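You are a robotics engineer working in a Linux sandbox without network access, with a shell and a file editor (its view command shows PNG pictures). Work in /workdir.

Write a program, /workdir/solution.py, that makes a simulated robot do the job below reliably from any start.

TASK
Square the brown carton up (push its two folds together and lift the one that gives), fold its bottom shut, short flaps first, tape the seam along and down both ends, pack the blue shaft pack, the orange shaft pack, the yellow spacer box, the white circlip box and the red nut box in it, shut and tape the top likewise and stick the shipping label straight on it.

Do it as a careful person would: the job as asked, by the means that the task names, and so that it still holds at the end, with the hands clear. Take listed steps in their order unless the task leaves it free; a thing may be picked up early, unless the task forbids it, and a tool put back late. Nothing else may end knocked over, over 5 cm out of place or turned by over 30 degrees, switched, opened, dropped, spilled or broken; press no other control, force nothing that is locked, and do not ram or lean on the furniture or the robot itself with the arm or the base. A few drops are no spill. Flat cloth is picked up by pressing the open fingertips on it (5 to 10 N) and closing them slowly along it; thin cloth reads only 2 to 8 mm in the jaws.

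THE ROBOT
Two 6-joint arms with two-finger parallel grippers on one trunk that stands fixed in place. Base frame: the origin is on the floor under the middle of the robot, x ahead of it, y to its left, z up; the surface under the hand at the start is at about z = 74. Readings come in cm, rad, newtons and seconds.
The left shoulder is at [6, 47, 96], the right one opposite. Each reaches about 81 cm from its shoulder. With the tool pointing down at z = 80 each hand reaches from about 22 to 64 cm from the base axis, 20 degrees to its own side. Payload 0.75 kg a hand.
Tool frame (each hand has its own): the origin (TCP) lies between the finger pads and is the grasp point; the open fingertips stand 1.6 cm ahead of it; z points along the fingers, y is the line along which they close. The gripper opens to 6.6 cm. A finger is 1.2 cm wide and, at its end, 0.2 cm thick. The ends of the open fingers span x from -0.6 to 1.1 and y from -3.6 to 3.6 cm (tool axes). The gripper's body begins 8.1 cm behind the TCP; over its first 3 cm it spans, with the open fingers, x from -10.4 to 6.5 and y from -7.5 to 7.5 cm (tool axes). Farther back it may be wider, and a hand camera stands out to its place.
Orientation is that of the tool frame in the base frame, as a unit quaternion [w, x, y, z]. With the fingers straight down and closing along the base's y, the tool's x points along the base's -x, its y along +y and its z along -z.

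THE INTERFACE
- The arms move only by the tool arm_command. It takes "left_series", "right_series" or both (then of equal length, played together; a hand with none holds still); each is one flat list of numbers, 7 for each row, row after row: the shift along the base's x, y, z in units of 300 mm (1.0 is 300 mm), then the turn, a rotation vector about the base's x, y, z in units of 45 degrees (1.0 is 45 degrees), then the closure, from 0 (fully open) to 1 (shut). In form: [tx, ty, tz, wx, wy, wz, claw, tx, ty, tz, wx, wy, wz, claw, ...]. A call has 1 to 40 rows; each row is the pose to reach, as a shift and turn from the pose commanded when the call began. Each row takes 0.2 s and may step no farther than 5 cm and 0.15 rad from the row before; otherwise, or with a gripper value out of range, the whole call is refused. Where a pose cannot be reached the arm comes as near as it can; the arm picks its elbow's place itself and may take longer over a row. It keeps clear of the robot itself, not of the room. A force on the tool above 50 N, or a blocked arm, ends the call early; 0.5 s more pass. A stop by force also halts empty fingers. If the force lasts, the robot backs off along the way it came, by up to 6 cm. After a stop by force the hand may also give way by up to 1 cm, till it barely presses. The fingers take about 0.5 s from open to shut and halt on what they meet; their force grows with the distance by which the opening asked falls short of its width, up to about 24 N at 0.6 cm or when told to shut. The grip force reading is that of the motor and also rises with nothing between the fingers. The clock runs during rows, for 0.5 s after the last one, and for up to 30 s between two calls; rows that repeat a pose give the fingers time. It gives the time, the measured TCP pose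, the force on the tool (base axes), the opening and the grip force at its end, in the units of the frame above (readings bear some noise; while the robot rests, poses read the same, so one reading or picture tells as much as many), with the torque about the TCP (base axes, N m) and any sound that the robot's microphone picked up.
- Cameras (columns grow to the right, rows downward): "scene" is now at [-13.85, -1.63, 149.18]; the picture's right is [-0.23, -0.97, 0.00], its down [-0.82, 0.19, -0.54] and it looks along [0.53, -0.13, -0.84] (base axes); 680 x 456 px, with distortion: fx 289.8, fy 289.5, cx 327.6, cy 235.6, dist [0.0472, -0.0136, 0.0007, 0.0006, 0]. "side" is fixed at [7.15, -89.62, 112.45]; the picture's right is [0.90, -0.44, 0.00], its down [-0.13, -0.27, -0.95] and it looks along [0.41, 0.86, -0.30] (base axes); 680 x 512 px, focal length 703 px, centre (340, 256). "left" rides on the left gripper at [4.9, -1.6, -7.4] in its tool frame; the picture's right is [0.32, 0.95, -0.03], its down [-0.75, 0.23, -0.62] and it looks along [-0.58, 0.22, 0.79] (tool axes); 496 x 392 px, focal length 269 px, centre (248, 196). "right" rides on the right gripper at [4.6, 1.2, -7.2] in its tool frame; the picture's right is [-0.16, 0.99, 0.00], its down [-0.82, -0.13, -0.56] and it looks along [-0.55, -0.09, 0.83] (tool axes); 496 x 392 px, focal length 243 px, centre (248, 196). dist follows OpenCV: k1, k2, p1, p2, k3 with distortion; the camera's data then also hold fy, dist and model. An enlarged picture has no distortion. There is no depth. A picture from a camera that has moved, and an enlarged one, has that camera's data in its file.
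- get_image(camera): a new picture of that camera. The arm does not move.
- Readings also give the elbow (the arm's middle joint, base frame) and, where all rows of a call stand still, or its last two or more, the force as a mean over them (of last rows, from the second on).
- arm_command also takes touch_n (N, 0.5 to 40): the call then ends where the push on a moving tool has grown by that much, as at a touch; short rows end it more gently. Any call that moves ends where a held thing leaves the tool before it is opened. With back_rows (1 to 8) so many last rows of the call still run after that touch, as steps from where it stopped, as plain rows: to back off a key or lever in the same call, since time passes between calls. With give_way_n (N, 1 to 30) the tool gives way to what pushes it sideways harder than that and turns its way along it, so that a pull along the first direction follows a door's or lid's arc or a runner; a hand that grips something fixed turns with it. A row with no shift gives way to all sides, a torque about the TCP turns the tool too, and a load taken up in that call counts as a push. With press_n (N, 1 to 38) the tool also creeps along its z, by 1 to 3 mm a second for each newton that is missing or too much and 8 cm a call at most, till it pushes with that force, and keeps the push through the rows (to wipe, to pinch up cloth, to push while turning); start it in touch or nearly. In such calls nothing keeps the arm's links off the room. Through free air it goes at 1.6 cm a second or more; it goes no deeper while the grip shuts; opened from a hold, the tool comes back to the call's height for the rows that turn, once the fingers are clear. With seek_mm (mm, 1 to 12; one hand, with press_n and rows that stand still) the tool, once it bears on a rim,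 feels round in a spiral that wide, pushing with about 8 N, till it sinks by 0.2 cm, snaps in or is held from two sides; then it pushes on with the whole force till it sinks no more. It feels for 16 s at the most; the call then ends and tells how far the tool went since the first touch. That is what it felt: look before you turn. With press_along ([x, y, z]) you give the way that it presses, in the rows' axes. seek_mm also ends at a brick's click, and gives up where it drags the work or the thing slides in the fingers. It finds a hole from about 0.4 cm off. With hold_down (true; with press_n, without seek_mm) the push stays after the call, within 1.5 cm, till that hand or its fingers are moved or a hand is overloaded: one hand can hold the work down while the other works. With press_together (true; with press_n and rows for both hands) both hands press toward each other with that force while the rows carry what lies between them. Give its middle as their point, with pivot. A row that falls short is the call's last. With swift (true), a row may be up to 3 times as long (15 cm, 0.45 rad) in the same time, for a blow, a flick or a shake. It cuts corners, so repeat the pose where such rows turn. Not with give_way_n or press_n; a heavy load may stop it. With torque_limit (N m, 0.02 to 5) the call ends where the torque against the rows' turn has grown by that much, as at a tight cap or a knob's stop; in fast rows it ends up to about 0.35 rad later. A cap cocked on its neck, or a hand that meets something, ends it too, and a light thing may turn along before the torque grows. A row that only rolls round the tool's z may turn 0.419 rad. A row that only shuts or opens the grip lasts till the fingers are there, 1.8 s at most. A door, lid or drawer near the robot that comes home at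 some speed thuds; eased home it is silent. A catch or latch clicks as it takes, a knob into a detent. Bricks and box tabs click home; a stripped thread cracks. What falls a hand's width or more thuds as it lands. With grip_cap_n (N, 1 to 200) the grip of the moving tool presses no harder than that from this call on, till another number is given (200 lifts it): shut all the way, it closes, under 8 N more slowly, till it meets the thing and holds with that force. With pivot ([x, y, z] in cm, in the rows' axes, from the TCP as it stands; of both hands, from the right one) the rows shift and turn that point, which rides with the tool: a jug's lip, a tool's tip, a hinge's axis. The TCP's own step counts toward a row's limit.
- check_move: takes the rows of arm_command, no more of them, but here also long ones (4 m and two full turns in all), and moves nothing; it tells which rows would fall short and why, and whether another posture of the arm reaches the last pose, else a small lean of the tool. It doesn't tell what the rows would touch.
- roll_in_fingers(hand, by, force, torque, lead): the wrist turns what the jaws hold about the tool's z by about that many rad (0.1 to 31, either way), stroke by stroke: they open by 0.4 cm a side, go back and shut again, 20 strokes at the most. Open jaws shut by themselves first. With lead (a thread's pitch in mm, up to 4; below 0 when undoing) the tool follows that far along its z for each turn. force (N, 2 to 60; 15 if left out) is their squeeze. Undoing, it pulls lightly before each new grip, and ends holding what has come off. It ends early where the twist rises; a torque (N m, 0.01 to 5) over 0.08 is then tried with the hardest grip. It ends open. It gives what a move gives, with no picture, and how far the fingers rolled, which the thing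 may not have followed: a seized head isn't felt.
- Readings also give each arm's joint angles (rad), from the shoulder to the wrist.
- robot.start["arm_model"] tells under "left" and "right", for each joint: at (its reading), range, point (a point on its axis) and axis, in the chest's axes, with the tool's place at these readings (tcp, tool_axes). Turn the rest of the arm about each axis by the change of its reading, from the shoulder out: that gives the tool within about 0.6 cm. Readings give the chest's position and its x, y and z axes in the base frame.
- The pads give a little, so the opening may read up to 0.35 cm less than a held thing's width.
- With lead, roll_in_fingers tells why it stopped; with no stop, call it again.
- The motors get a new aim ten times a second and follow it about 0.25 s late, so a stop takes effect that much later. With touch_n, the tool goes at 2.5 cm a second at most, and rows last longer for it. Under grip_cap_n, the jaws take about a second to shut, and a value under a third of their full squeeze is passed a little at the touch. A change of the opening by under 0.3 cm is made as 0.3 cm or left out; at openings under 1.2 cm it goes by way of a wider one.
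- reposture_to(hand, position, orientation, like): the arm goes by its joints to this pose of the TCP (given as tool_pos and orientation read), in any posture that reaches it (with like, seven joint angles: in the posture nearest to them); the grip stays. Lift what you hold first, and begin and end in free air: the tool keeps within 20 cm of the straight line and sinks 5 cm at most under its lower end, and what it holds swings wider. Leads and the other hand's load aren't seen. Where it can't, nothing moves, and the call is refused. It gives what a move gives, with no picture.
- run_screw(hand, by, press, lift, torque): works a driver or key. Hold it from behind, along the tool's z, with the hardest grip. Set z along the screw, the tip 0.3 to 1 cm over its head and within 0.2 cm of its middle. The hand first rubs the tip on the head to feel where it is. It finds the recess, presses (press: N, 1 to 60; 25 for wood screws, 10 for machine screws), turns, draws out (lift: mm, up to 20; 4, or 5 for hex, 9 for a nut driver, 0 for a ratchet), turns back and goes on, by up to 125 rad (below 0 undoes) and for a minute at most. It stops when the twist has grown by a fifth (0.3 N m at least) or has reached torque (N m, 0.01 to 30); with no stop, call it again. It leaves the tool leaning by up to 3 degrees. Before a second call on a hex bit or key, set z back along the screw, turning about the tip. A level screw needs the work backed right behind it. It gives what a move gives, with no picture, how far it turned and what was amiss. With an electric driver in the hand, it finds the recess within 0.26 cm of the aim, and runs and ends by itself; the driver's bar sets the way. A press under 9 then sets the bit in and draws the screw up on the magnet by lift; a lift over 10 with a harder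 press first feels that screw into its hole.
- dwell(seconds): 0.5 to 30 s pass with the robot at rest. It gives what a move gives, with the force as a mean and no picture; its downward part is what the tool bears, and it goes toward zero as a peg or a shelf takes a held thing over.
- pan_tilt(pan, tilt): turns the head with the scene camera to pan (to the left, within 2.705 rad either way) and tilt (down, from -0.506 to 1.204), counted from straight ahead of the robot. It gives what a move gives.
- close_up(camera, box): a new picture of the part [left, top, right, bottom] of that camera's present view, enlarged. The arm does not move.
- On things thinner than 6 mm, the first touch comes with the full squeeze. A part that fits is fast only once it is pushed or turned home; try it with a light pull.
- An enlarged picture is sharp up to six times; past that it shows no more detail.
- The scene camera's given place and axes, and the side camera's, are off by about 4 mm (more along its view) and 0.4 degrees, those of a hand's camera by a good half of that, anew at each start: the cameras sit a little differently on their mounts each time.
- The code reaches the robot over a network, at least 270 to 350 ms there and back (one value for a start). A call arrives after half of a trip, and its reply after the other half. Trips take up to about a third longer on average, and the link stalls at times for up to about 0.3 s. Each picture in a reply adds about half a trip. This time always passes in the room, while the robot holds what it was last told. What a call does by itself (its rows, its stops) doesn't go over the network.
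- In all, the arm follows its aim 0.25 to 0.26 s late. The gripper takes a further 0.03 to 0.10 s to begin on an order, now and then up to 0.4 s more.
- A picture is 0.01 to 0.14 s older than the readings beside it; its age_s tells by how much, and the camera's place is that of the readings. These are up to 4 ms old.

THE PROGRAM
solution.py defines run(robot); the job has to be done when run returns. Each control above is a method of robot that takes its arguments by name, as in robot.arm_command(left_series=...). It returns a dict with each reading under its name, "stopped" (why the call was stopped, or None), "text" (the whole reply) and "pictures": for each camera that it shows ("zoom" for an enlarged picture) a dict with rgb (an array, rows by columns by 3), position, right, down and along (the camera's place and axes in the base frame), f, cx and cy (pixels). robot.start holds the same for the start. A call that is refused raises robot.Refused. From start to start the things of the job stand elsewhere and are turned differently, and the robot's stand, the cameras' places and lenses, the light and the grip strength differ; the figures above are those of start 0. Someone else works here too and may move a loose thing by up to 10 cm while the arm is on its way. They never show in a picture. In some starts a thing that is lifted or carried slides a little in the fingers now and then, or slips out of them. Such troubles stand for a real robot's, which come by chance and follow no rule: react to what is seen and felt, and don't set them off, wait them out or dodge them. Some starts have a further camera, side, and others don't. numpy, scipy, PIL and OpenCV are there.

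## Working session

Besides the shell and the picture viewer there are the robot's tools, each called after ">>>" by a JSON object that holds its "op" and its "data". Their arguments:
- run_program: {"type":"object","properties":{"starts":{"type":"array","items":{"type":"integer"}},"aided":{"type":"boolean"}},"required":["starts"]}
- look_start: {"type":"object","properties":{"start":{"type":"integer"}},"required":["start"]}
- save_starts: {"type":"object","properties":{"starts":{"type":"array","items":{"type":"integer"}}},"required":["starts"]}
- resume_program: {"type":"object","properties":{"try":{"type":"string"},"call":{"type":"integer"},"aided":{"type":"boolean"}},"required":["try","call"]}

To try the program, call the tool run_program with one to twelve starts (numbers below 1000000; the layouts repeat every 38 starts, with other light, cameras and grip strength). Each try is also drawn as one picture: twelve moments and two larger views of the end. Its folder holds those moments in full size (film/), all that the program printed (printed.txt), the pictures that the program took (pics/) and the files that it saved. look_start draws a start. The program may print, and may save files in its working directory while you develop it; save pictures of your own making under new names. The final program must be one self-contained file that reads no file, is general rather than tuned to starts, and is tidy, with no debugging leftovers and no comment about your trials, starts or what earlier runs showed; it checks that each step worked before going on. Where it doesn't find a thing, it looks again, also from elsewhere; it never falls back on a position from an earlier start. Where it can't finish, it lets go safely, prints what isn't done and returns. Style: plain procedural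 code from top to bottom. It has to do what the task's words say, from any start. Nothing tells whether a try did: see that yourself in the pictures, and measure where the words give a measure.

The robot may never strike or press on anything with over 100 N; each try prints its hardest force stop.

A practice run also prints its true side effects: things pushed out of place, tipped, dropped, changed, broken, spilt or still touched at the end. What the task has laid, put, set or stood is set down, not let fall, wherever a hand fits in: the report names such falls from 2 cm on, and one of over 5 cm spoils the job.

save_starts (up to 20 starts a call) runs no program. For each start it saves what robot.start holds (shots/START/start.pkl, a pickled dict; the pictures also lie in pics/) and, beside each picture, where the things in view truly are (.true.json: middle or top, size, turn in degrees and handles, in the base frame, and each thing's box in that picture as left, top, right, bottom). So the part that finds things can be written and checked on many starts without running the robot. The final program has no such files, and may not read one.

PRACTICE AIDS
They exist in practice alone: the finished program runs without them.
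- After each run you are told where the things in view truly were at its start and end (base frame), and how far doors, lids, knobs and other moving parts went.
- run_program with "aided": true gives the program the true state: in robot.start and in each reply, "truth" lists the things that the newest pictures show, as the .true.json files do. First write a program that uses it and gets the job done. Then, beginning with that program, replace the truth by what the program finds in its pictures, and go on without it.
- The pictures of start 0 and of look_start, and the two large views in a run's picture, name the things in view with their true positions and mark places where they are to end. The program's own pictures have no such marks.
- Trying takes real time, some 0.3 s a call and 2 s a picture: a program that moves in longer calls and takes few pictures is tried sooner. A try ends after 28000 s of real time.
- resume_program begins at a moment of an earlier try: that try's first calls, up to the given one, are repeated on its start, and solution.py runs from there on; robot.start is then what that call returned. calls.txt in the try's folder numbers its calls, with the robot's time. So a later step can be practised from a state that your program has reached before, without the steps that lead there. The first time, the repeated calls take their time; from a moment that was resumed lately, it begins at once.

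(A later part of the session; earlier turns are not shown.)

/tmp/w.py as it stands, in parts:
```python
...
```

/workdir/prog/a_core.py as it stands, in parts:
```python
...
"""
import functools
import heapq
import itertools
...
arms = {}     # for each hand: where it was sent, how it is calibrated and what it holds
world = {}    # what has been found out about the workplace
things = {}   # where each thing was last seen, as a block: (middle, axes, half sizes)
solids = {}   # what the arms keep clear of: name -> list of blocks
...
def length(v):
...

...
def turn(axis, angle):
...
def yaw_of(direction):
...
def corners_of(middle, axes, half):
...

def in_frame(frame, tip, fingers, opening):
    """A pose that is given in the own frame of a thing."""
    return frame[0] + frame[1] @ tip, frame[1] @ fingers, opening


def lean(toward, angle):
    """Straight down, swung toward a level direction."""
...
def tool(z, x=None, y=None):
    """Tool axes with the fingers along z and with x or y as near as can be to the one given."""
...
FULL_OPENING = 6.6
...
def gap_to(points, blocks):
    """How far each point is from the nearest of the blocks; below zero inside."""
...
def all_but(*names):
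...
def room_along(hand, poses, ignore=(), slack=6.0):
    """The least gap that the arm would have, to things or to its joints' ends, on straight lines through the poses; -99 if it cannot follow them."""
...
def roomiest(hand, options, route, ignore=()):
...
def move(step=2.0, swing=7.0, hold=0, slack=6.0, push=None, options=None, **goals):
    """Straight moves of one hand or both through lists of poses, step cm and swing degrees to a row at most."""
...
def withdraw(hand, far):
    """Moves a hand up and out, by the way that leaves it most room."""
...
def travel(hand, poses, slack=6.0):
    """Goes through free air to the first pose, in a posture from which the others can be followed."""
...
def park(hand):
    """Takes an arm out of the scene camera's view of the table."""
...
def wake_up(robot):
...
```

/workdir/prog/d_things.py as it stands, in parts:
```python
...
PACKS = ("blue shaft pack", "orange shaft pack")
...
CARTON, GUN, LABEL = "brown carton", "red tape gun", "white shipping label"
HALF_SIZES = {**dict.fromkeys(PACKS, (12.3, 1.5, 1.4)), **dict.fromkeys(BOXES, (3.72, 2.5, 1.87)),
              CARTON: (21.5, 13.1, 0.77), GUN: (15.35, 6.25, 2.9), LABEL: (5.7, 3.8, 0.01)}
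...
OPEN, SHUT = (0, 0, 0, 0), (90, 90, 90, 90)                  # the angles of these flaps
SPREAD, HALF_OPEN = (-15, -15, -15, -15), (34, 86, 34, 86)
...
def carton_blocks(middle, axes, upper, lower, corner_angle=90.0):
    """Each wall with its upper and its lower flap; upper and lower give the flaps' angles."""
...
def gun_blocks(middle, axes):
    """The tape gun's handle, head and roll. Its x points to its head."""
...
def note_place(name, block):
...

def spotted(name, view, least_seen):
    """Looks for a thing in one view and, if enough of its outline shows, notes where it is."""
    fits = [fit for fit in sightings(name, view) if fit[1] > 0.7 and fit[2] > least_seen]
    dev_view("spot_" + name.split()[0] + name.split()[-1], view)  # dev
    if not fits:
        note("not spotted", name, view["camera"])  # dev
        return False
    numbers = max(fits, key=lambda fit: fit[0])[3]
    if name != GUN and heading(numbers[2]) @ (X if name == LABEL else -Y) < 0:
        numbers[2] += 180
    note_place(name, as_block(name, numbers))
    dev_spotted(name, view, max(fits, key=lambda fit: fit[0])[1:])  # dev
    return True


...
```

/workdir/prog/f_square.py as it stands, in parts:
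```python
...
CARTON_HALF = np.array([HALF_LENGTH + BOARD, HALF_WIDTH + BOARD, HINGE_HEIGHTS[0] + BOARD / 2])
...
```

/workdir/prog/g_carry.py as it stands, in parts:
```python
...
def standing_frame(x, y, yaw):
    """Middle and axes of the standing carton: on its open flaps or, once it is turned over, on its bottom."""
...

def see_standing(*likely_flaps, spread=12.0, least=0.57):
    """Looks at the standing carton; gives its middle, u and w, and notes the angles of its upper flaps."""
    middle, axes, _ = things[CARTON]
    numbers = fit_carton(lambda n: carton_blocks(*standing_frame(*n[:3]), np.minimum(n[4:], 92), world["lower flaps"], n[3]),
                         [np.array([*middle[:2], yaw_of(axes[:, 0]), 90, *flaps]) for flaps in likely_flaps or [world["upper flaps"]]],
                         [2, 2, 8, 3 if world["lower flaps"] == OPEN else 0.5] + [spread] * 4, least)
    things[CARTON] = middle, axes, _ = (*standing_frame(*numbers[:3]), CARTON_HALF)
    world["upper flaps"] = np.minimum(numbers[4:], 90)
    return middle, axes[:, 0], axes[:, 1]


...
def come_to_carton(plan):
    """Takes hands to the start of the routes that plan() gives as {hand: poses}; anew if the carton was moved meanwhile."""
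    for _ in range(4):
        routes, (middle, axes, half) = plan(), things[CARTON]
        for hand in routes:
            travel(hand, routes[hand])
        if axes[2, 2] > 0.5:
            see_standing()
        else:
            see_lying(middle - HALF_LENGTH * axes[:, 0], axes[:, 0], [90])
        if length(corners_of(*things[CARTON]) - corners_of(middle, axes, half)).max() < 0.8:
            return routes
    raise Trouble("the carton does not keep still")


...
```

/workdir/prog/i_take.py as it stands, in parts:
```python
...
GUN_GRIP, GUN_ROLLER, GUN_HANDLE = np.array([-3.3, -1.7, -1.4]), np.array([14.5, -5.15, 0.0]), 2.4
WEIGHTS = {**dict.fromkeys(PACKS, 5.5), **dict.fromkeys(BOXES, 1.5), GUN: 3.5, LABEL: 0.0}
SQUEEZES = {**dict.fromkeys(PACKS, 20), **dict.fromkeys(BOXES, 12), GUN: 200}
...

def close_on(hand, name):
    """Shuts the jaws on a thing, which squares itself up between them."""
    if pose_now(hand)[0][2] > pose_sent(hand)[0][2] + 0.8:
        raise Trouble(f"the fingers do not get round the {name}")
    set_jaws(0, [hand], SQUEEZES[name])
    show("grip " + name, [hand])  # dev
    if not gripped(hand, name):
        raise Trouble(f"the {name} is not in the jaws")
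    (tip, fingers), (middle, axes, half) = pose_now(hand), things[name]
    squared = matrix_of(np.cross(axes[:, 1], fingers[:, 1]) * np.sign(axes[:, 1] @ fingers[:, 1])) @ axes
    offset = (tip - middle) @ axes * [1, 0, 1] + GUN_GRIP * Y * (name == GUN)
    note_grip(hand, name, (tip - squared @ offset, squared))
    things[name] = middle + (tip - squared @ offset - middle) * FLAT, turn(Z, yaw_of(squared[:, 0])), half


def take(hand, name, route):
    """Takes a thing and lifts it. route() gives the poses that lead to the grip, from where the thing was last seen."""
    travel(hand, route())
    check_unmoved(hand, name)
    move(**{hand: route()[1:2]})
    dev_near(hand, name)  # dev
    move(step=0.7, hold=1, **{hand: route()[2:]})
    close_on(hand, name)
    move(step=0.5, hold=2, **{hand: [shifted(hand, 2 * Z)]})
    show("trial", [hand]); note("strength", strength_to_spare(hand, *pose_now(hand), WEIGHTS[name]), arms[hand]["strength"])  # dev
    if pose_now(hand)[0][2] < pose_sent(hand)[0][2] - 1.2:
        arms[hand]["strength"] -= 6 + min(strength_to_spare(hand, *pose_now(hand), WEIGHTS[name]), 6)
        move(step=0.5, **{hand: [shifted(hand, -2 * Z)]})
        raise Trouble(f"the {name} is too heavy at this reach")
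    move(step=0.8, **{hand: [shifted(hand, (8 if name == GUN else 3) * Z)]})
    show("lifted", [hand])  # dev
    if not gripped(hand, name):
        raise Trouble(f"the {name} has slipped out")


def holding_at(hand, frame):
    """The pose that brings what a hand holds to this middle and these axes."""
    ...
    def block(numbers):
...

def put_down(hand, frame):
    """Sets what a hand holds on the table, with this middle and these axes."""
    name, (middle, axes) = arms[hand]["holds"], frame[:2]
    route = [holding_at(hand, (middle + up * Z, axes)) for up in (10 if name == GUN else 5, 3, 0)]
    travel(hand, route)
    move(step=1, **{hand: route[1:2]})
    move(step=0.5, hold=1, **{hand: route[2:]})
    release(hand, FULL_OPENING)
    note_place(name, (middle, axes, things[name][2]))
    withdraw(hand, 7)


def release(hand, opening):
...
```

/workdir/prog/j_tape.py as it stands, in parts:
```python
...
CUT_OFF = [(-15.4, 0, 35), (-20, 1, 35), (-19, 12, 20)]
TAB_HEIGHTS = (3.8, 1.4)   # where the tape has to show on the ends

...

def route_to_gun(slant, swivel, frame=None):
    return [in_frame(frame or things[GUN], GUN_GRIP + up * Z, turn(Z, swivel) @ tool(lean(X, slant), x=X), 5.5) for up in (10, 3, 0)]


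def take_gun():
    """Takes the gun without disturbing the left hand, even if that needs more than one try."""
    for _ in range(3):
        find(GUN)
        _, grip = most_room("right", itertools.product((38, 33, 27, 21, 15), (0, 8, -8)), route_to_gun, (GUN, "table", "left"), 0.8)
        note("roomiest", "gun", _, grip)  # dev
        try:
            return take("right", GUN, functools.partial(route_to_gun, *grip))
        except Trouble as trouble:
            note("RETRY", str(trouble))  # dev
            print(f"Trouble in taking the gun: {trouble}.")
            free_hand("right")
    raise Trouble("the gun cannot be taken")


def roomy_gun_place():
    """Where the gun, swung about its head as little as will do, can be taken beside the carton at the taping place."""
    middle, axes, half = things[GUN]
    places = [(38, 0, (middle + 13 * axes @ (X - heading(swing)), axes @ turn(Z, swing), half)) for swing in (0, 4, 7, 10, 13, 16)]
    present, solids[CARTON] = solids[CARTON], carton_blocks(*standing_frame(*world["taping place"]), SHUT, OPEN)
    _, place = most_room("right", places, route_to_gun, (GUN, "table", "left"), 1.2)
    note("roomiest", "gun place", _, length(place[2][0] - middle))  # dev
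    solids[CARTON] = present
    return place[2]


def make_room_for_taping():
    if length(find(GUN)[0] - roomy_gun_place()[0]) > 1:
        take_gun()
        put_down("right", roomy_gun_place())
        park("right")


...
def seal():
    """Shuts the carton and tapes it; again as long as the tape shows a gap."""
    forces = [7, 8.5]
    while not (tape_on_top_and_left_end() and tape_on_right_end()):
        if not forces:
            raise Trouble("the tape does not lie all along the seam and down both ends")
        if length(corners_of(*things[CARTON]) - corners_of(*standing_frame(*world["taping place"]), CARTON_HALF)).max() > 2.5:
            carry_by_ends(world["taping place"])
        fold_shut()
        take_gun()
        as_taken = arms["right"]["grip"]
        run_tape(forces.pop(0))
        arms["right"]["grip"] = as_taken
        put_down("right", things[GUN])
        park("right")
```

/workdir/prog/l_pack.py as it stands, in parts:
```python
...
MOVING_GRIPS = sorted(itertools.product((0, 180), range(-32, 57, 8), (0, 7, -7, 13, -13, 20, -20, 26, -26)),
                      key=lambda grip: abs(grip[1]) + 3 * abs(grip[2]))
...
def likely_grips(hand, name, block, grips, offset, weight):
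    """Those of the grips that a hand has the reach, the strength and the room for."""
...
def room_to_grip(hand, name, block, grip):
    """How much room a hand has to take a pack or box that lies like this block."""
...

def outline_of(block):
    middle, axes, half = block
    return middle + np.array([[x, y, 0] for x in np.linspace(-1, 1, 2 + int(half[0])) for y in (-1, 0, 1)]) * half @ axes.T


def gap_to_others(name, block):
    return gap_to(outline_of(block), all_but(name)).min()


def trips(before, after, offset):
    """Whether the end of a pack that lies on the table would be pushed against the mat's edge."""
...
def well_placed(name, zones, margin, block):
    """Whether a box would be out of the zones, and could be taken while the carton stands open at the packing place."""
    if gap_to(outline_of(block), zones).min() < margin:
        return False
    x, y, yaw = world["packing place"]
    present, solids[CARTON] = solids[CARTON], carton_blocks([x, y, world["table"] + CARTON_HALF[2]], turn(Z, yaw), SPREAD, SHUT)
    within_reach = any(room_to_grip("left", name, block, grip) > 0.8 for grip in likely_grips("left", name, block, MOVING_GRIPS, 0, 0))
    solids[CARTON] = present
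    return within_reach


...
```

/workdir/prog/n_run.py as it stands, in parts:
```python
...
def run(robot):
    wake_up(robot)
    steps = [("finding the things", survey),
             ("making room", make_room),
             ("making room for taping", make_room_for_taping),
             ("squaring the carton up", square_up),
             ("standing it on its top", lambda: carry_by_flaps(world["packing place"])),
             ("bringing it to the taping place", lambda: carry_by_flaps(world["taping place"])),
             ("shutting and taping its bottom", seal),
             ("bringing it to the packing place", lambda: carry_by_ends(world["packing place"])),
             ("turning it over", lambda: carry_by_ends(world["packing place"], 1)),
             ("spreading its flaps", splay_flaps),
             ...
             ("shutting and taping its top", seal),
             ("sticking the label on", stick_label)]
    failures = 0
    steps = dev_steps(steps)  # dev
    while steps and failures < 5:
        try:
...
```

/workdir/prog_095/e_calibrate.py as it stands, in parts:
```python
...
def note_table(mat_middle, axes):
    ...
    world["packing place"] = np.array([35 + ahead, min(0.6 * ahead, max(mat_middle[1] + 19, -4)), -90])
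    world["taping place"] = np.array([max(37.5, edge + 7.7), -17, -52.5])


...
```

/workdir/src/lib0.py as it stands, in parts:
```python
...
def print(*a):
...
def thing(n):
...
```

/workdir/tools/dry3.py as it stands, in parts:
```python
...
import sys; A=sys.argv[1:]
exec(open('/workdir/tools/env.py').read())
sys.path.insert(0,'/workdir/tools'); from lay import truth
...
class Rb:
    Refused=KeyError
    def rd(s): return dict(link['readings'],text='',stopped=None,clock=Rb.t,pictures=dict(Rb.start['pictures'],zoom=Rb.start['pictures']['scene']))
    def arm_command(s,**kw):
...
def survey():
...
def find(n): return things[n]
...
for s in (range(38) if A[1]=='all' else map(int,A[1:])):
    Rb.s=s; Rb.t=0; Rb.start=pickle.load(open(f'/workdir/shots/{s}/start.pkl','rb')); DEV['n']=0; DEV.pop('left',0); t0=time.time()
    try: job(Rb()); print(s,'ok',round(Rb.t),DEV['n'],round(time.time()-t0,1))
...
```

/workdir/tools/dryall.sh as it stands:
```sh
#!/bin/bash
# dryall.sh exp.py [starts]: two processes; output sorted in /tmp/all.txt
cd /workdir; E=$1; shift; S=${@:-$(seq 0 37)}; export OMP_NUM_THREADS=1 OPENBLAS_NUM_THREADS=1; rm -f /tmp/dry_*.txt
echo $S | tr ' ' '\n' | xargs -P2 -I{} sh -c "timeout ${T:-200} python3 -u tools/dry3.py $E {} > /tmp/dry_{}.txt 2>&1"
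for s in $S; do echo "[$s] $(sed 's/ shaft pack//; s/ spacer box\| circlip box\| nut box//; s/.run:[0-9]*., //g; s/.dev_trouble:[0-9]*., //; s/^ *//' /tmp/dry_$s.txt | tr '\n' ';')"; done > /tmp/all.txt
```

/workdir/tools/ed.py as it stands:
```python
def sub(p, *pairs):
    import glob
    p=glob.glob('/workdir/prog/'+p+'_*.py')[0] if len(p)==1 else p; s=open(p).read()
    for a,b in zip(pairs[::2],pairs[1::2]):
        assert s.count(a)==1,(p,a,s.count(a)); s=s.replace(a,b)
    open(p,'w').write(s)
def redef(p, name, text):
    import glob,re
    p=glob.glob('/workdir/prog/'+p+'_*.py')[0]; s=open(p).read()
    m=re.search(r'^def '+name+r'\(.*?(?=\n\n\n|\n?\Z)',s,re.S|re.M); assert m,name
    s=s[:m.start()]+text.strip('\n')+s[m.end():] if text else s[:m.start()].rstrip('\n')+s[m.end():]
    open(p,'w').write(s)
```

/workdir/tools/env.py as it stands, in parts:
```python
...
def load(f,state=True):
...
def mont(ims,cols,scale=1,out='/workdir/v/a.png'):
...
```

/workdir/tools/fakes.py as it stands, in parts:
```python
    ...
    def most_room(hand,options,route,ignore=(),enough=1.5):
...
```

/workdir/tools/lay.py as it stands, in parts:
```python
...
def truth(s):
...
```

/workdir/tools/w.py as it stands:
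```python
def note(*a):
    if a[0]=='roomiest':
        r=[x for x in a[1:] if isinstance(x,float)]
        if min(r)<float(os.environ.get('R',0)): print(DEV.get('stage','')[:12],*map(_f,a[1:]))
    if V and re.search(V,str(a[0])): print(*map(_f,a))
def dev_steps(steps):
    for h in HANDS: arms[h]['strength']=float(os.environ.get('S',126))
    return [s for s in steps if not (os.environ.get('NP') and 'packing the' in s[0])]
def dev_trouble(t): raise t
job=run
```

View /workdir/v/a.png

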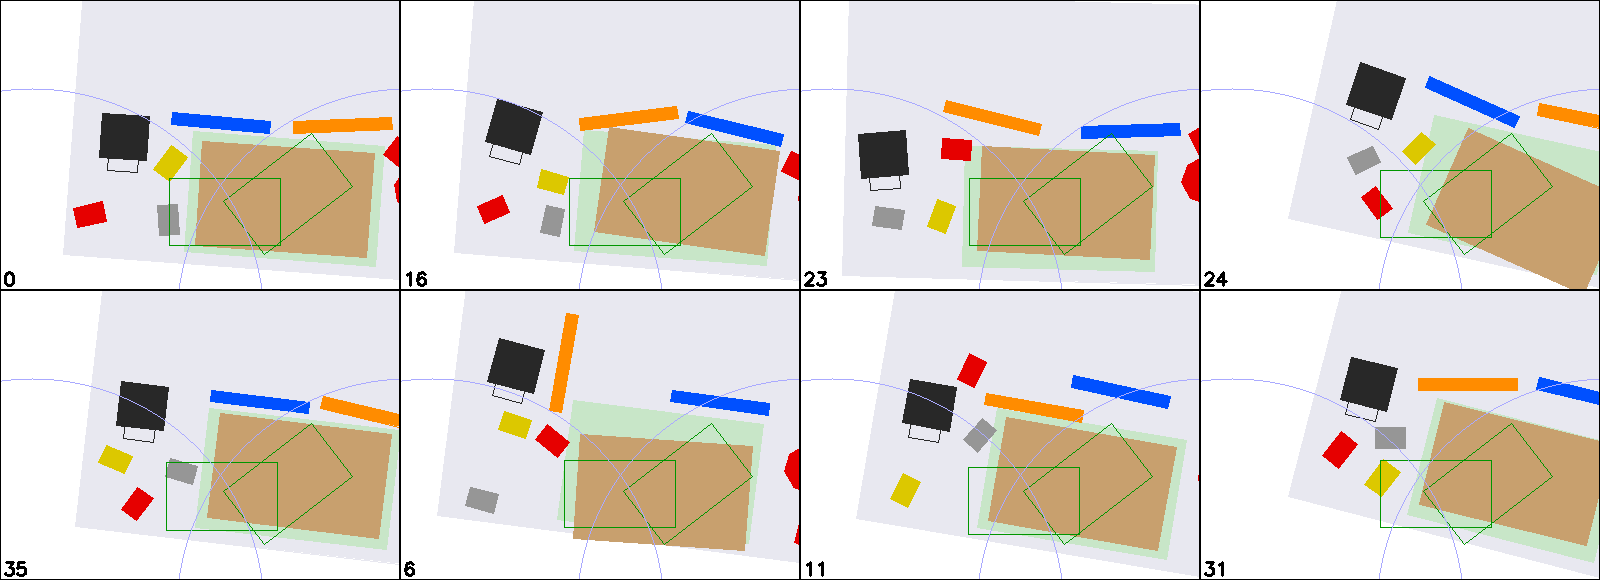

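```bash
cd /workdir; cat > /tmp/w6.py <<'E'
exec(open('/workdir/tools/w.py').read())
def job(robot):
    wake_up(robot); survey(); T=truth(Rb.s); m,ax,half=things[GUN]
    o=[(round(float(gap_to(np.array([*t['centre'][:2],m[2]]),solids[GUN]))-max(t['size'][:2])/2,1),n[:14],np.round((np.array(t['centre'])-m)[:2]).astype(int).tolist()) for n,t in T.items() if 'centre' in t and 'size' in t and n not in HALF_SIZES and not re.search('carton|label|mat|table|bench|tape gun',n)]
    print(m[:2].round(),round(yaw_of(ax[:,0])),sorted(o)[:1],end=' @')
E
python3 tools/dry3.py /tmp/w6.py all | sed -E 's/ ok.*//' | paste - - 
```

```text
[ 37. -53.] 52 [] @0	[ 55. -48.] -20 [] @1
[ 51. -46.] 42 [] @2	[ 53. -49.] 55 [] @3
[ 51. -66.] 6 [] @4	[ 55. -41.] -7 [] @5
[ 38. -47.] -15 [] @6	[ 45. -44.] -24 [] @7
[ 47. -63.] -7 [] @8	[ 63. -38.] -29 [] @9
[ 36. -61.] -58 [] @10	[ 35. -52.] 7 [] @11
[ 35. -50.] -57 [] @12	[ 50. -54.] -5 [] @13
[ 52. -48.] -44 [] @14	[ 57. -48.] 26 [] @15
[ 35. -54.] 62 [] @16	[ 47. -53.] -13 [] @17
[ 54. -48.] -46 [] @18	[ 41. -65.] 34 [] @19
[ 49. -43.] 3 [] @20	[ 58. -43.] 9 [] @21
[ 54. -51.] 72 [] @22	[ 38. -49.] 28 [] @23
[ 40. -64.] 4 [] @24	[ 60. -47.] -13 [] @25
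[ 53. -53.] 61 [] @26	[ 45. -59.] 67 [] @27
[ 45. -40.] -43 [] @28	[ 41. -60.] -17 [] @29
[ 57. -44.] -42 [] @30	[ 33. -59.] -57 [] @31
[ 63. -33.] -26 [] @32	[ 45. -36.] -39 [] @33
[ 52. -44.] -39 [] @34	[ 39. -55.] -33 [] @35
[ 46. -60.] -46 [] @36	[ 38. -65.] 57 [] @37
```

```bash
cd /workdir; python3 - <<'E'
exec(open('/workdir/tools/env.py').read())
ims=[]
for s in (6,11,24,31,35,29,23,12):
    st=pickle.load(open(f'shots/{s}/start.pkl','rb')); im=st['pictures']['scene']['rgb'].copy()[40:330,300:]; im=np.ascontiguousarray(im); cv2.putText(im,str(s),(3,16),0,0.6,(255,255,0),2); ims.append(im)
mont(ims,4,1)
E
```

```text
(no output)
```

View /workdir/v/a.png

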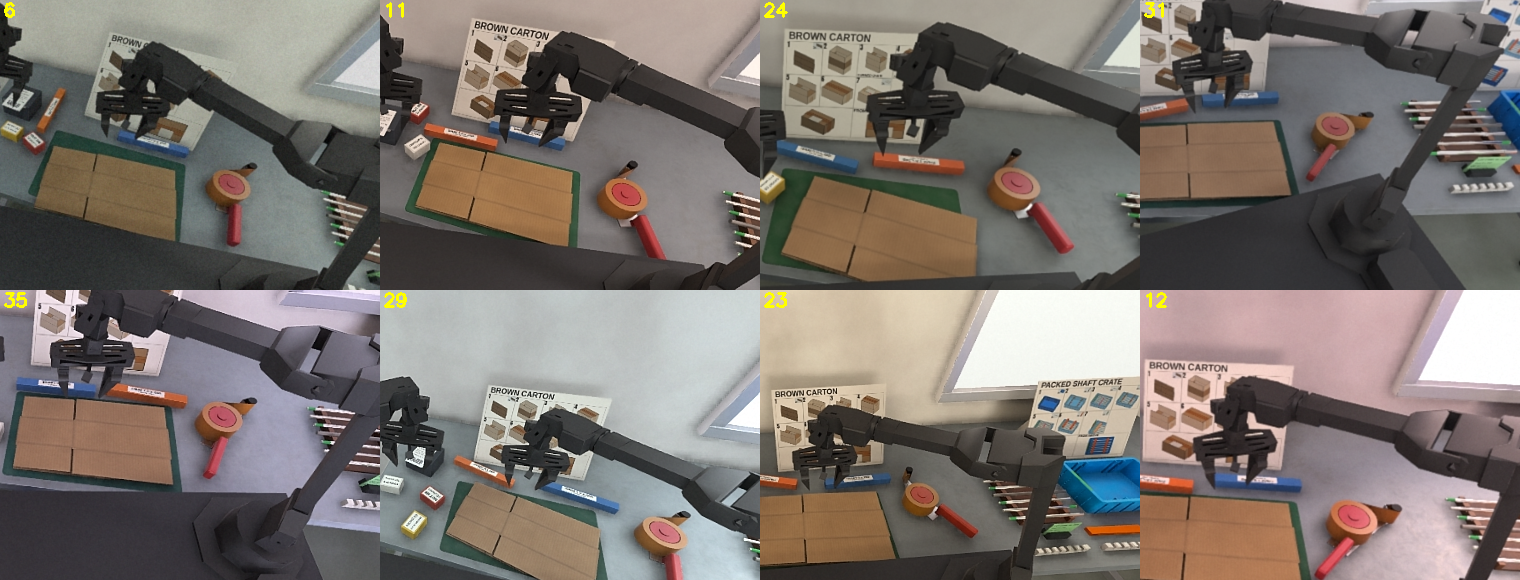

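```bash
cd /workdir; python3 - <<'E'
exec(open('/workdir/tools/ed.py').read())
sub('e','''    world["taping place"] = np.array([max(37.5, edge + 7.7), -17, -52.5])
''','''    packs = np.vstack([outline_of(things[name]) for name in PACKS])
    places = [np.array([max(x, edge + 7.7), -17, -52.5]) for x in np.linspace(37.5, 35, 6)]
    world["taping place"] = max(places, key=lambda place: min(gap_to(packs, [(*standing_frame(*place), CARTON_HALF + 20 * Z)]).min(), 1.8))
''')
redef('l','outline_of','')
redef('l','gap_to_others','')
sub('d','''def spotted(name''','''def outline_of(block):
    middle, axes, half = block
    return middle + np.array([[x, y, 0] for x in np.linspace(-1, 1, 2 + int(half[0])) for y in (-1, 0, 1)]) * half @ axes.T


def gap_to_others(name, block):
    return gap_to(outline_of(block), all_but(name)).min()


def spotted(name''')
sub('a','''def in_frame(''','''def shift_between(block, other):
    """How far the corner of a block that moves most is from its place in the other."""
    return length(corners_of(*block) - corners_of(*other)).max()


def in_frame(''')
sub('g','''length(corners_of(*things[CARTON]) - corners_of(middle, axes, half)).max() < 0.8''','''shift_between(things[CARTON], (middle, axes, half)) < 0.8''')
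sub('i','''def take(hand, name, route):
    """Takes a thing and lifts it. route() gives the poses that lead to the grip, from where the thing was last seen."""
''','''def grasp(hand, name, route):
    """Grips a thing. route() gives the poses that lead to the grip, from where the thing was last seen."""
''','''    close_on(hand, name)
    move(step=0.5''','''    close_on(hand, name)


def take(hand, name, route):
    """Grips a thing and lifts it."""
    grasp(hand, name, route)
    move(step=0.5''')
redef('j','roomy_gun_place','')
redef('j','route_to_gun','''def route_to_gun(slant, frame=None):
    """Poses that lead to the gun's handle, just behind the roll."""
    return [in_frame(frame or things[GUN], GUN_GRIP + (slant - GUN_SLANT) / 35 * X + up * Z, tool(lean(X, slant), x=X), 5.5) for up in (10, 3, 0)]
''')
redef('j','make_room_for_taping','''def slide_gun(slant, tolerance):
    """Slides the gun to where it can be gripped at this slant while the carton is at the taping place: as near to its own place as can be."""
    middle, axes, half = world.setdefault("gun's place", find(GUN))
    shifts = sorted(itertools.product(range(15), range(-6, 7), (0, 9, -9, 18, -18)), key=lambda shift: length(np.multiply(shift, [1, 1, 0.1])))
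    places = ((middle + [x, y, 0], turn(Z, yaw) @ axes, half) for x, y, yaw in shifts)
    with carton_imagined(carton_blocks(*standing_frame(*world["taping place"]), SHUT, world["lower flaps"])):
        goal = next((place for place in places if min(gap_to_others(GUN, block) for block in gun_blocks(*place[:2])) > 1
                     and room_along("right", route_to_gun(slant, place), BESIDE_GUN) > 1), things[GUN])
    note("slide gun", goal[0] - middle, yaw_of(goal[1][:, 0]) - yaw_of(axes[:, 0]), shift_between(goal, things[GUN]))  # dev
    if shift_between(goal, things[GUN]) > tolerance:
        grip = roomiest("right", zip(range(GUN_SLANT, -15, -6)), lambda slant: route_to_gun(slant) + route_to_gun(slant, goal)[::-1], BESIDE_GUN)
        grasp("right", GUN, functools.partial(route_to_gun, *grip))
        move(step=0.6, swing=2, hold=1, right=[holding_at("right", goal)])
        leave("right", goal)
        park("right")
''')
sub('j','''        _, grip = most_room("right", itertools.product((38, 33, 27, 21, 15), (0, 8, -8)), route_to_gun, (GUN, "table", "left"), 0.8)
        note("roomiest", "gun", _, grip)  # dev
''','''        _, grip = most_room("right", zip(range(GUN_SLANT, 0, -6)), route_to_gun, BESIDE_GUN, 0.2)
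        note("roomiest", "gun", _, grip)  # dev
''','''TAB_HEIGHTS =''','''BESIDE_GUN = (GUN, "table", "left")
TAB_HEIGHTS =''','''length(corners_of(*things[CARTON]) - corners_of(*standing_frame(*world["taping place"]), CARTON_HALF)).max() > 2.5''','''shift_between(things[CARTON], (*standing_frame(*world["taping place"]), CARTON_HALF)) > 2.5''')
sub('i','WEIGHTS =','GUN_SLANT = 38   # leaning so, the fingers lie along enough of the handle to hold it against the roller\'s push\nWEIGHTS =')
redef('i','put_down','''def put_down(hand, block):
    """Sets what a hand holds on the table, to lie like this block."""
    route = [holding_at(hand, (block[0] + up * Z, block[1])) for up in (10 if arms[hand]["holds"] == GUN else 5, 3, 0)]
    travel(hand, route)
    move(step=1, **{hand: route[1:2]})
    move(step=0.5, hold=1, **{hand: route[2:]})
    leave(hand, block)


def leave(hand, block):
    note_place(arms[hand]["holds"], block)
    release(hand, FULL_OPENING)
    withdraw(hand, 7)
''')
sub('g','''def see_standing(''','''@contextlib.contextmanager
def carton_imagined(blocks):
    """For planning ahead, takes the carton to be these blocks."""
    present, solids[CARTON] = solids[CARTON], blocks
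    yield
    solids[CARTON] = present


def see_standing(''')
sub('a','import functools\n','import contextlib\nimport functools\n')
sub('l','''    present, solids[CARTON] = solids[CARTON], carton_blocks([x, y, world["table"] + CARTON_HALF[2]], turn(Z, yaw), SPREAD, SHUT)
    within_reach = any(room_to_grip("left", name, block, grip) > 0.8 for grip in likely_grips("left", name, block, MOVING_GRIPS, 0, 0))
    solids[CARTON] = present
    return within_reach
''','''    with carton_imagined(carton_blocks([x, y, world["table"] + CARTON_HALF[2]], turn(Z, yaw), SPREAD, SHUT)):
        return any(room_to_grip("left", name, block, grip) > 0.8 for grip in likely_grips("left", name, block, MOVING_GRIPS, 0, 0))
''')
sub('n','''             ("making room for taping", make_room_for_taping),
''','','''             ("bringing it to the taping place"''','''             ("laying the tape gun ready", lambda: slide_gun(GUN_SLANT, 0.5)),
             ("bringing it to the taping place"''','''             ("sticking the label on"''','''             ("putting the tape gun back", lambda: slide_gun(-8, 2.5)),
             ("sticking the label on"''','"bringing it to the taping place"','"bringing the carton to the taping place"')
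E
NP=1 T=80 V='slide gun' tools/dryall.sh tools/w.py; cut -c1-250 /tmp/all.txt | sed -E 's/slide gun \[0. 0. 0.\] -?0.00 0.[0-4][0-9];//g' | grep -vE '^\[[0-9]+\] [0-9]+ ok'
```

```text
[0] turning it o left -0.00 (0 17);0 ok 859 301 7.5;
[2] standing it  left -0.27 (49 4);2 ok 838 289 7.3;
[5] turning it o left -0.26 (0 17);slide gun [0. 0. 0.] -9.00 2.60;5 ok 928 319 7.7;
[6] slide gun [3. 0. 0.] -18.00 7.64;slide gun [0. 0. 0.] -9.00 5.27;6 ok 888 310 7.4;
[9] slide gun [ 0. -4.  0.] -9.00 6.57;slide gun [0. 0. 0.] -9.00 4.00;9 ok 850 291 6.6;
[10] squaring the 0.89 (36 40) -1.50 25 -99.00 0;squaring the 2.16 (20 20) -0.74 25 1.23 0;squaring the 1.96 (30 40) 1.89 25 -99.00 0;squaring the 1.75 (36 40) -0.35 25 -99.00 0;10 ok 893 
[11] slide gun [5. 0. 0.] 18.00 9.18;slide gun [0. 0. 0.] 0.00 9.18;11 ok 925 324 8.3;
[12] slide gun [0. 0. 0.] -9.00 2.60;slide gun [0. 0. 0.] 0.00 2.60;12 ok 893 318 7.8;
[13] slide gun [0. 0. 0.] 9.00 2.60;13 ok 948 323 8.3;
[14] squaring the 3.58 (20 0) -0.31 25 2.00 6;squaring the 4.03 (20 0) -0.22 25 1.58 2;squaring the 4.76 (20 0) -0.18 25 1.84 2;14 ok 850 293 6.8;
[17] slide gun [0. 0. 0.] 9.00 2.60;laying the t right -0.03 (26);slide gun [0. 0. 0.] 18.00 2.60;17 ok 984 334 7.6;
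[18] slide gun [0. 0. 0.] 9.00 2.60;slide gun [0. 0. 0.] 0.00 2.60;18 ok 851 291 7.1;
[19] squaring the -99.00 (20 0) 2.78 33 -99.00 0;squaring the 2.14 (30 40) 2.49 33 -1.28 0;turning it o left -0.05 (0 17);19 ok 937 325 7.3;
[20] slide gun [0. 0. 0.] 9.00 2.60;laying the t right -99.00 (38);20 TROUBLE the right hand has no room ['<lambda>:40', 'slide_gun:61', 'roomiest:461'];
[21] slide gun [0. 0. 0.] 9.00 2.60;21 ok 885 301 6.9;
[23] slide gun [1. 0. 0.] 0.00 1.00;slide gun [0. 0. 0.] 0.00 1.00;23 ok 917 317 7.6;
[24] squaring the 1.56 (25 40) -1.70 25 -99.00 0;slide gun [2. 0. 0.] 0.00 2.00;slide gun [0. 0. 0.] 0.00 2.00;24 ok 991 347 7.6;
[25] slide gun [0. 0. 0.] -9.00 2.60;25 ok 901 308 6.5;
[28] slide gun [ 0. -3.  0.] 18.00 8.15;slide gun [0. 0. 0.] 0.00 8.15;28 ok 858 297 7.4;
[29] slide gun [1. 0. 0.] 9.00 3.28;slide gun [0. 0. 0.] 9.00 1.00;29 ok 920 320 6.9;
[30] slide gun [0. 0. 0.] 18.00 5.19;slide gun [0. 0. 0.] 0.00 5.19;30 ok 860 297 6.7;
[31] slide gun [1. 0. 0.] -9.00 3.60;turning it o left -0.11 (0 17);slide gun [0. 0. 0.] 0.00 3.60;31 ok 904 320 7.3;
[32] squaring the 5.39 (20 0) -0.32 25 1.97 4;gun -0.58 (2);slide gun [ 0. -2.  0.] -9.00 4.59;32 ok 920 320 8.6;
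[33] slide gun [ 7. -6.  0.] 18.00 12.78;slide gun [ 0. -2.  0.] 0.00 11.13;33 ok 920 326 8.0;
[34] slide gun [0. 0. 0.] 9.00 2.60;turning it o left -0.07 (0 17);slide gun [0. 0. 0.] 0.00 2.60;34 ok 918 316 7.4;
[35] slide gun [0. 0. 0.] -9.00 2.60;slide gun [0. 0. 0.] 0.00 2.60;35 ok 890 306 7.0;
[36] turning it o left -0.11 (0 17);36 ok 875 301 7.7;
[37] squaring the 0.41 (36 40) 0.79 25 -99.00 0;squaring the 1.63 (30 20) 1.62 29 -0.23 2;squaring the 1.69 (20 20) 1.95 33 -0.03 4;squaring the 1.23 (36 40) 0.50 25 -99.00 0;squaring the 1.64 (25 0) 5.82 33 -0.12 8;standing it  right -0.36 (49 10);s
```

```bash
cd /workdir && wc -l prog/*.py && cat prog/j_tape.py
```

```text
   582 prog/a_core.py
    54 prog/b_look.py
   122 prog/c_outline.py
   195 prog/d_things.py
    95 prog/dev.py
   186 prog/e_calibrate.py
   224 prog/f_square.py
   100 prog/g_carry.py
   122 prog/h_shut.py
   126 prog/i_take.py
   184 prog/j_tape.py
    48 prog/k_flip.py
   298 prog/l_pack.py
   108 prog/m_label.py
    64 prog/n_run.py
  2508 total
# ------------------------------------------------------------------ taping

# The roller's way over the carton, as rows of u, height and the gun's slant.
UP_RIGHT_END = [(17.5, 0.8, -55), (14.7, 0.5, -55), (14.7, 3, -57), (14.7, 5.4, -58)]
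OVER_EDGE = [(16, 6.5, -55), (15, 7.8, -40), (12.2, 7.5, -15)]
TO_MIDDLE = [(12.2, 7.5, -15), (12, 6.15, -15), (0, 6.15, -15)]
FROM_MIDDLE = [(0.5, 7.2, -10), (0.5, 6.15, -10), (-8, 6.15, 0), (-13.3, 6.15, 15)]
ROUND_EDGE = [(-14.5, 7, 30), (-16, 6.3, 45), (-15.8, 4.6, 56)]
DOWN_LEFT_END = [(-15.8, 4.6, 56), (-14.7, 4.4, 57), (-14.7, 2.2, 60), (-14.7, 0, 63)]
CUT_OFF = [(-15.4, 0, 35), (-20, 1, 35), (-19, 12, 20)]
BESIDE_GUN = (GUN, "table", "left")
TAB_HEIGHTS = (3.8, 1.4)   # where the tape has to show on the ends


def gun_on_carton(along_seam, height, slant):
    """The gun's middle and axes with its roller in the plane of the seam."""
    middle, axes, _ = things[CARTON]
    gun_axes = axes @ turn(Y, 90 - slant) @ turn(X, 90)
    return middle + axes @ [along_seam, 0, height] - gun_axes @ GUN_ROLLER, gun_axes


def taping_route(rows):
    """The right hand's poses for rows of the roller's way; with less slant where the arm would not reach."""
    def route(way, height, slant):
        return [holding_at("right", gun_on_carton(way, height, slant))]

    return [route(*most_room("right", [(way, height, share * slant) for share in np.linspace(1, 0.6, 11)], route, (*solids, *HANDS, "table"), 0.7)[1])[0]
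            for way, height, slant in rows]


def route_to_gun(slant, frame=None):
    """Poses that lead to the gun's handle, just behind the roll."""
    return [in_frame(frame or things[GUN], GUN_GRIP + (slant - GUN_SLANT) / 35 * X + up * Z, tool(lean(X, slant), x=X), 5.5) for up in (10, 3, 0)]


def take_gun():
    """Takes the gun without disturbing the left hand, even if that needs more than one try."""
    for _ in range(3):
        find(GUN)
        _, grip = most_room("right", zip(range(GUN_SLANT, 0, -6)), route_to_gun, BESIDE_GUN, 0.2)
        note("roomiest", "gun", _, grip)  # dev
        try:
            return take("right", GUN, functools.partial(route_to_gun, *grip))
        except Trouble as trouble:
            note("RETRY", str(trouble))  # dev
            print(f"Trouble in taking the gun: {trouble}.")
            free_hand("right")
    raise Trouble("the gun cannot be taken")


def slide_gun(slant, tolerance):
    """Slides the gun to where it can be gripped at this slant while the carton is at the taping place: as near to its own place as can be."""
    middle, axes, half = world.setdefault("gun's place", find(GUN))
    shifts = sorted(itertools.product(range(15), range(-6, 7), (0, 9, -9, 18, -18)), key=lambda shift: length(np.multiply(shift, [1, 1, 0.1])))
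    places = ((middle + [x, y, 0], turn(Z, yaw) @ axes, half) for x, y, yaw in shifts)
    with carton_imagined(carton_blocks(*standing_frame(*world["taping place"]), SHUT, world["lower flaps"])):
        goal = next((place for place in places if min(gap_to_others(GUN, block) for block in gun_blocks(*place[:2])) > 1
                     and room_along("right", route_to_gun(slant, place), BESIDE_GUN) > 1), things[GUN])
    note("slide gun", goal[0] - middle, yaw_of(goal[1][:, 0]) - yaw_of(axes[:, 0]), shift_between(goal, things[GUN]))  # dev
    if shift_between(goal, things[GUN]) > tolerance:
        grip = roomiest("right", zip(range(GUN_SLANT, -15, -6)), lambda slant: route_to_gun(slant) + route_to_gun(slant, goal)[::-1], BESIDE_GUN)
        grasp("right", GUN, functools.partial(route_to_gun, *grip))
        move(step=0.6, swing=2, hold=1, right=[holding_at("right", goal)])
        leave("right", goal)
        park("right")


def beside_seam(up):
    """The pose in which one pad of the left hand holds the carton down at its far edge, out of the gun's way."""
    fingers = tool(lean(heading(-35), 58), x=-Z) @ turn(Z, -40)
    return on_carton([-4, 6.8, CARTON_HALF[2] + 0.3 + up] + FULL_OPENING / 2 * fingers[:, 1], fingers, FULL_OPENING)


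def roll_on(rows, push):
    """Rolls through the rows, and presses from the second on.

    Where the arm goes farther than the carton lets the roller, the gun has tilted in the jaws; the arm then follows up.
    """
    move(step=0.8, swing=4, right=taping_route(rows[:1]))
    for row in rows[1:-1]:
        for _ in range(3):
            move(step=0.6, swing=4, hold=2, push={"left": -22 * Z - 0.7 * push * FLAT, "right": push},
                 left=[pose_sent("left")], right=taping_route([row]))
            middle, axes = carried_frame("right")
            roller, give = middle + axes @ GUN_ROLLER, push + 10 * (push @ axes[:, 1]) * axes[:, 1]
            beyond = (roller - on_carton([row[0], 0, row[1]], axes, 0)[0]) @ unit(push)
            back = -beyond * give / (give @ unit(push))
            axes = matrix_of(np.cross(axes[:, 0], back) / (GUN_ROLLER - GUN_GRIP)[0]) @ axes
            note_grip("right", GUN, (roller + back - axes @ GUN_ROLLER, axes))
            dev_gun("on %.2f" % beyond)  # dev
            if beyond < 0.35:
                break
    move(step=0.6, swing=4, right=taping_route(rows[-2:]))
    dev_gun("rolled")  # dev


def lift_roller(rows):
    """Eases the roller off the carton and looks how the gun sits in the jaws by now."""
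    move(step=0.7, swing=5, push={"left": -22 * Z, "right": 0 * Z}, left=[pose_sent("left")], right=taping_route(rows))
    see_in_hand("right")
    dev_gun("seen")  # dev


def run_tape(force):
    """Rolls the tape up the right end, along the seam and down the left end, and cuts it."""
    def on_pads(slant):
        return [astride_seam(-0.1, 5, 0, slant)]

    move(swing=4, left=on_pads(*most_room("left", [(17,), (19,), (22,), (26,)], on_pads, AT_WORK, 0.1)[1]))
    exert(left=-22 * Z)
    travel("right", taping_route([(19, 9, -22)] + UP_RIGHT_END + TO_MIDDLE + ROUND_EDGE))
    see_in_hand("right")
    link["sounds"] = ""  # dev
    lift_roller(UP_RIGHT_END[:1])
    roll_on(UP_RIGHT_END, -force * see_shut()[1])
    lift_roller(OVER_EDGE)
    roll_on(TO_MIDDLE, -force * Z)
    exert(left=0 * Z)
    move(left=[astride_seam(4, 5, 0, 35)])
    travel("left", [beside_seam(up) for up in (4, 0)])
    move(step=1, left=[beside_seam(0)])
    exert(left=-22 * Z)
    lift_roller(FROM_MIDDLE[:1])
    _, u, _ = see_shut()
    roll_on(FROM_MIDDLE, -force * Z)
    lift_roller(ROUND_EDGE)
    roll_on(DOWN_LEFT_END, force * u)
    move(step=0.6, swing=3, right=taping_route(CUT_OFF[:1]))
    lift_roller(CUT_OFF[1:2])
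    move(right=taping_route(CUT_OFF[2:]))
    exert(left=0 * Z)
    move(left=[beside_seam(4)])
    park("left")


def tape_shows(view, spots):
    """For each spot (u, height) in the plane of the seam, whether it is more strongly coloured than the board on both sides, or glints."""
    middle, axes, _ = things[CARTON]
    points = np.array([[[way, side, height] for side in (-1.2, 1.2, -4.2, 4.2)] for way, height in spots])
    pixels = project(view, middle + points @ axes.T)[0].astype(np.float32)
    red, _, blue = cv2.remap(colour_logs(view, 2.0), pixels, None, cv2.INTER_LINEAR, borderMode=cv2.BORDER_REPLICATE).T
    contrast = (red - blue)[:2].mean(0) / (red - blue)[2:].max(0) + 3 * (red[:2].mean(0) - red[2:].max(0))
    dev_view("tape", view, pixels=pixels); note("tape", contrast)  # dev
    return (contrast > 1.35) & (np.abs(red[2] - red[3]) < 0.3)


def tape_on_top_and_left_end():
    """Looks at the flaps, which no hand is on. Without tape they are not shut: half open, they can have the same outline."""
    see_standing(world["upper flaps"], SHUT, (46, 90, 46, 90), HALF_OPEN, (0, 55, 0, 55), (33, 85, 0, 85), (0, 85, 33, 85))
    if world["upper flaps"][2] < 72:
        return False
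    spots = [(-CARTON_HALF[0], height) for height in TAB_HEIGHTS] + [(way, CARTON_HALF[2]) for way in range(-12, 13, 3)]
    taped = tape_shows(look_closely(corners_of(*things[CARTON]), 3), spots)
    if taped[2:].sum() < 2:
        see_standing(HALF_OPEN, spread=2)
    return taped.all()


def tape_on_right_end():
    """The scene camera cannot see this end; the right hand's can."""
    def route(back, up, slant):
        return [on_carton([END + back, 0, up], tool(lean(-X, slant), x=-Z), FULL_OPENING)]

    travel("right", route(*roomiest("right", itertools.product((6, 9), (7, 10), (25, 15, 35)), route)))
    view = look("right")
    park("right")
    return tape_shows(view, [(CARTON_HALF[0], height) for height in TAB_HEIGHTS]).all()


def seal():
    """Shuts the carton and tapes it; again as long as the tape shows a gap."""
    forces = [7, 8.5]
    while not (tape_on_top_and_left_end() and tape_on_right_end()):
        if not forces:
            raise Trouble("the tape does not lie all along the seam and down both ends")
        if shift_between(things[CARTON], (*standing_frame(*world["taping place"]), CARTON_HALF)) > 2.5:
            carry_by_ends(world["taping place"])
        fold_shut()
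        take_gun()
        as_taken = arms["right"]["grip"]
        run_tape(forces.pop(0))
        arms["right"]["grip"] = as_taken
        put_down("right", things[GUN])
        park("right")
```

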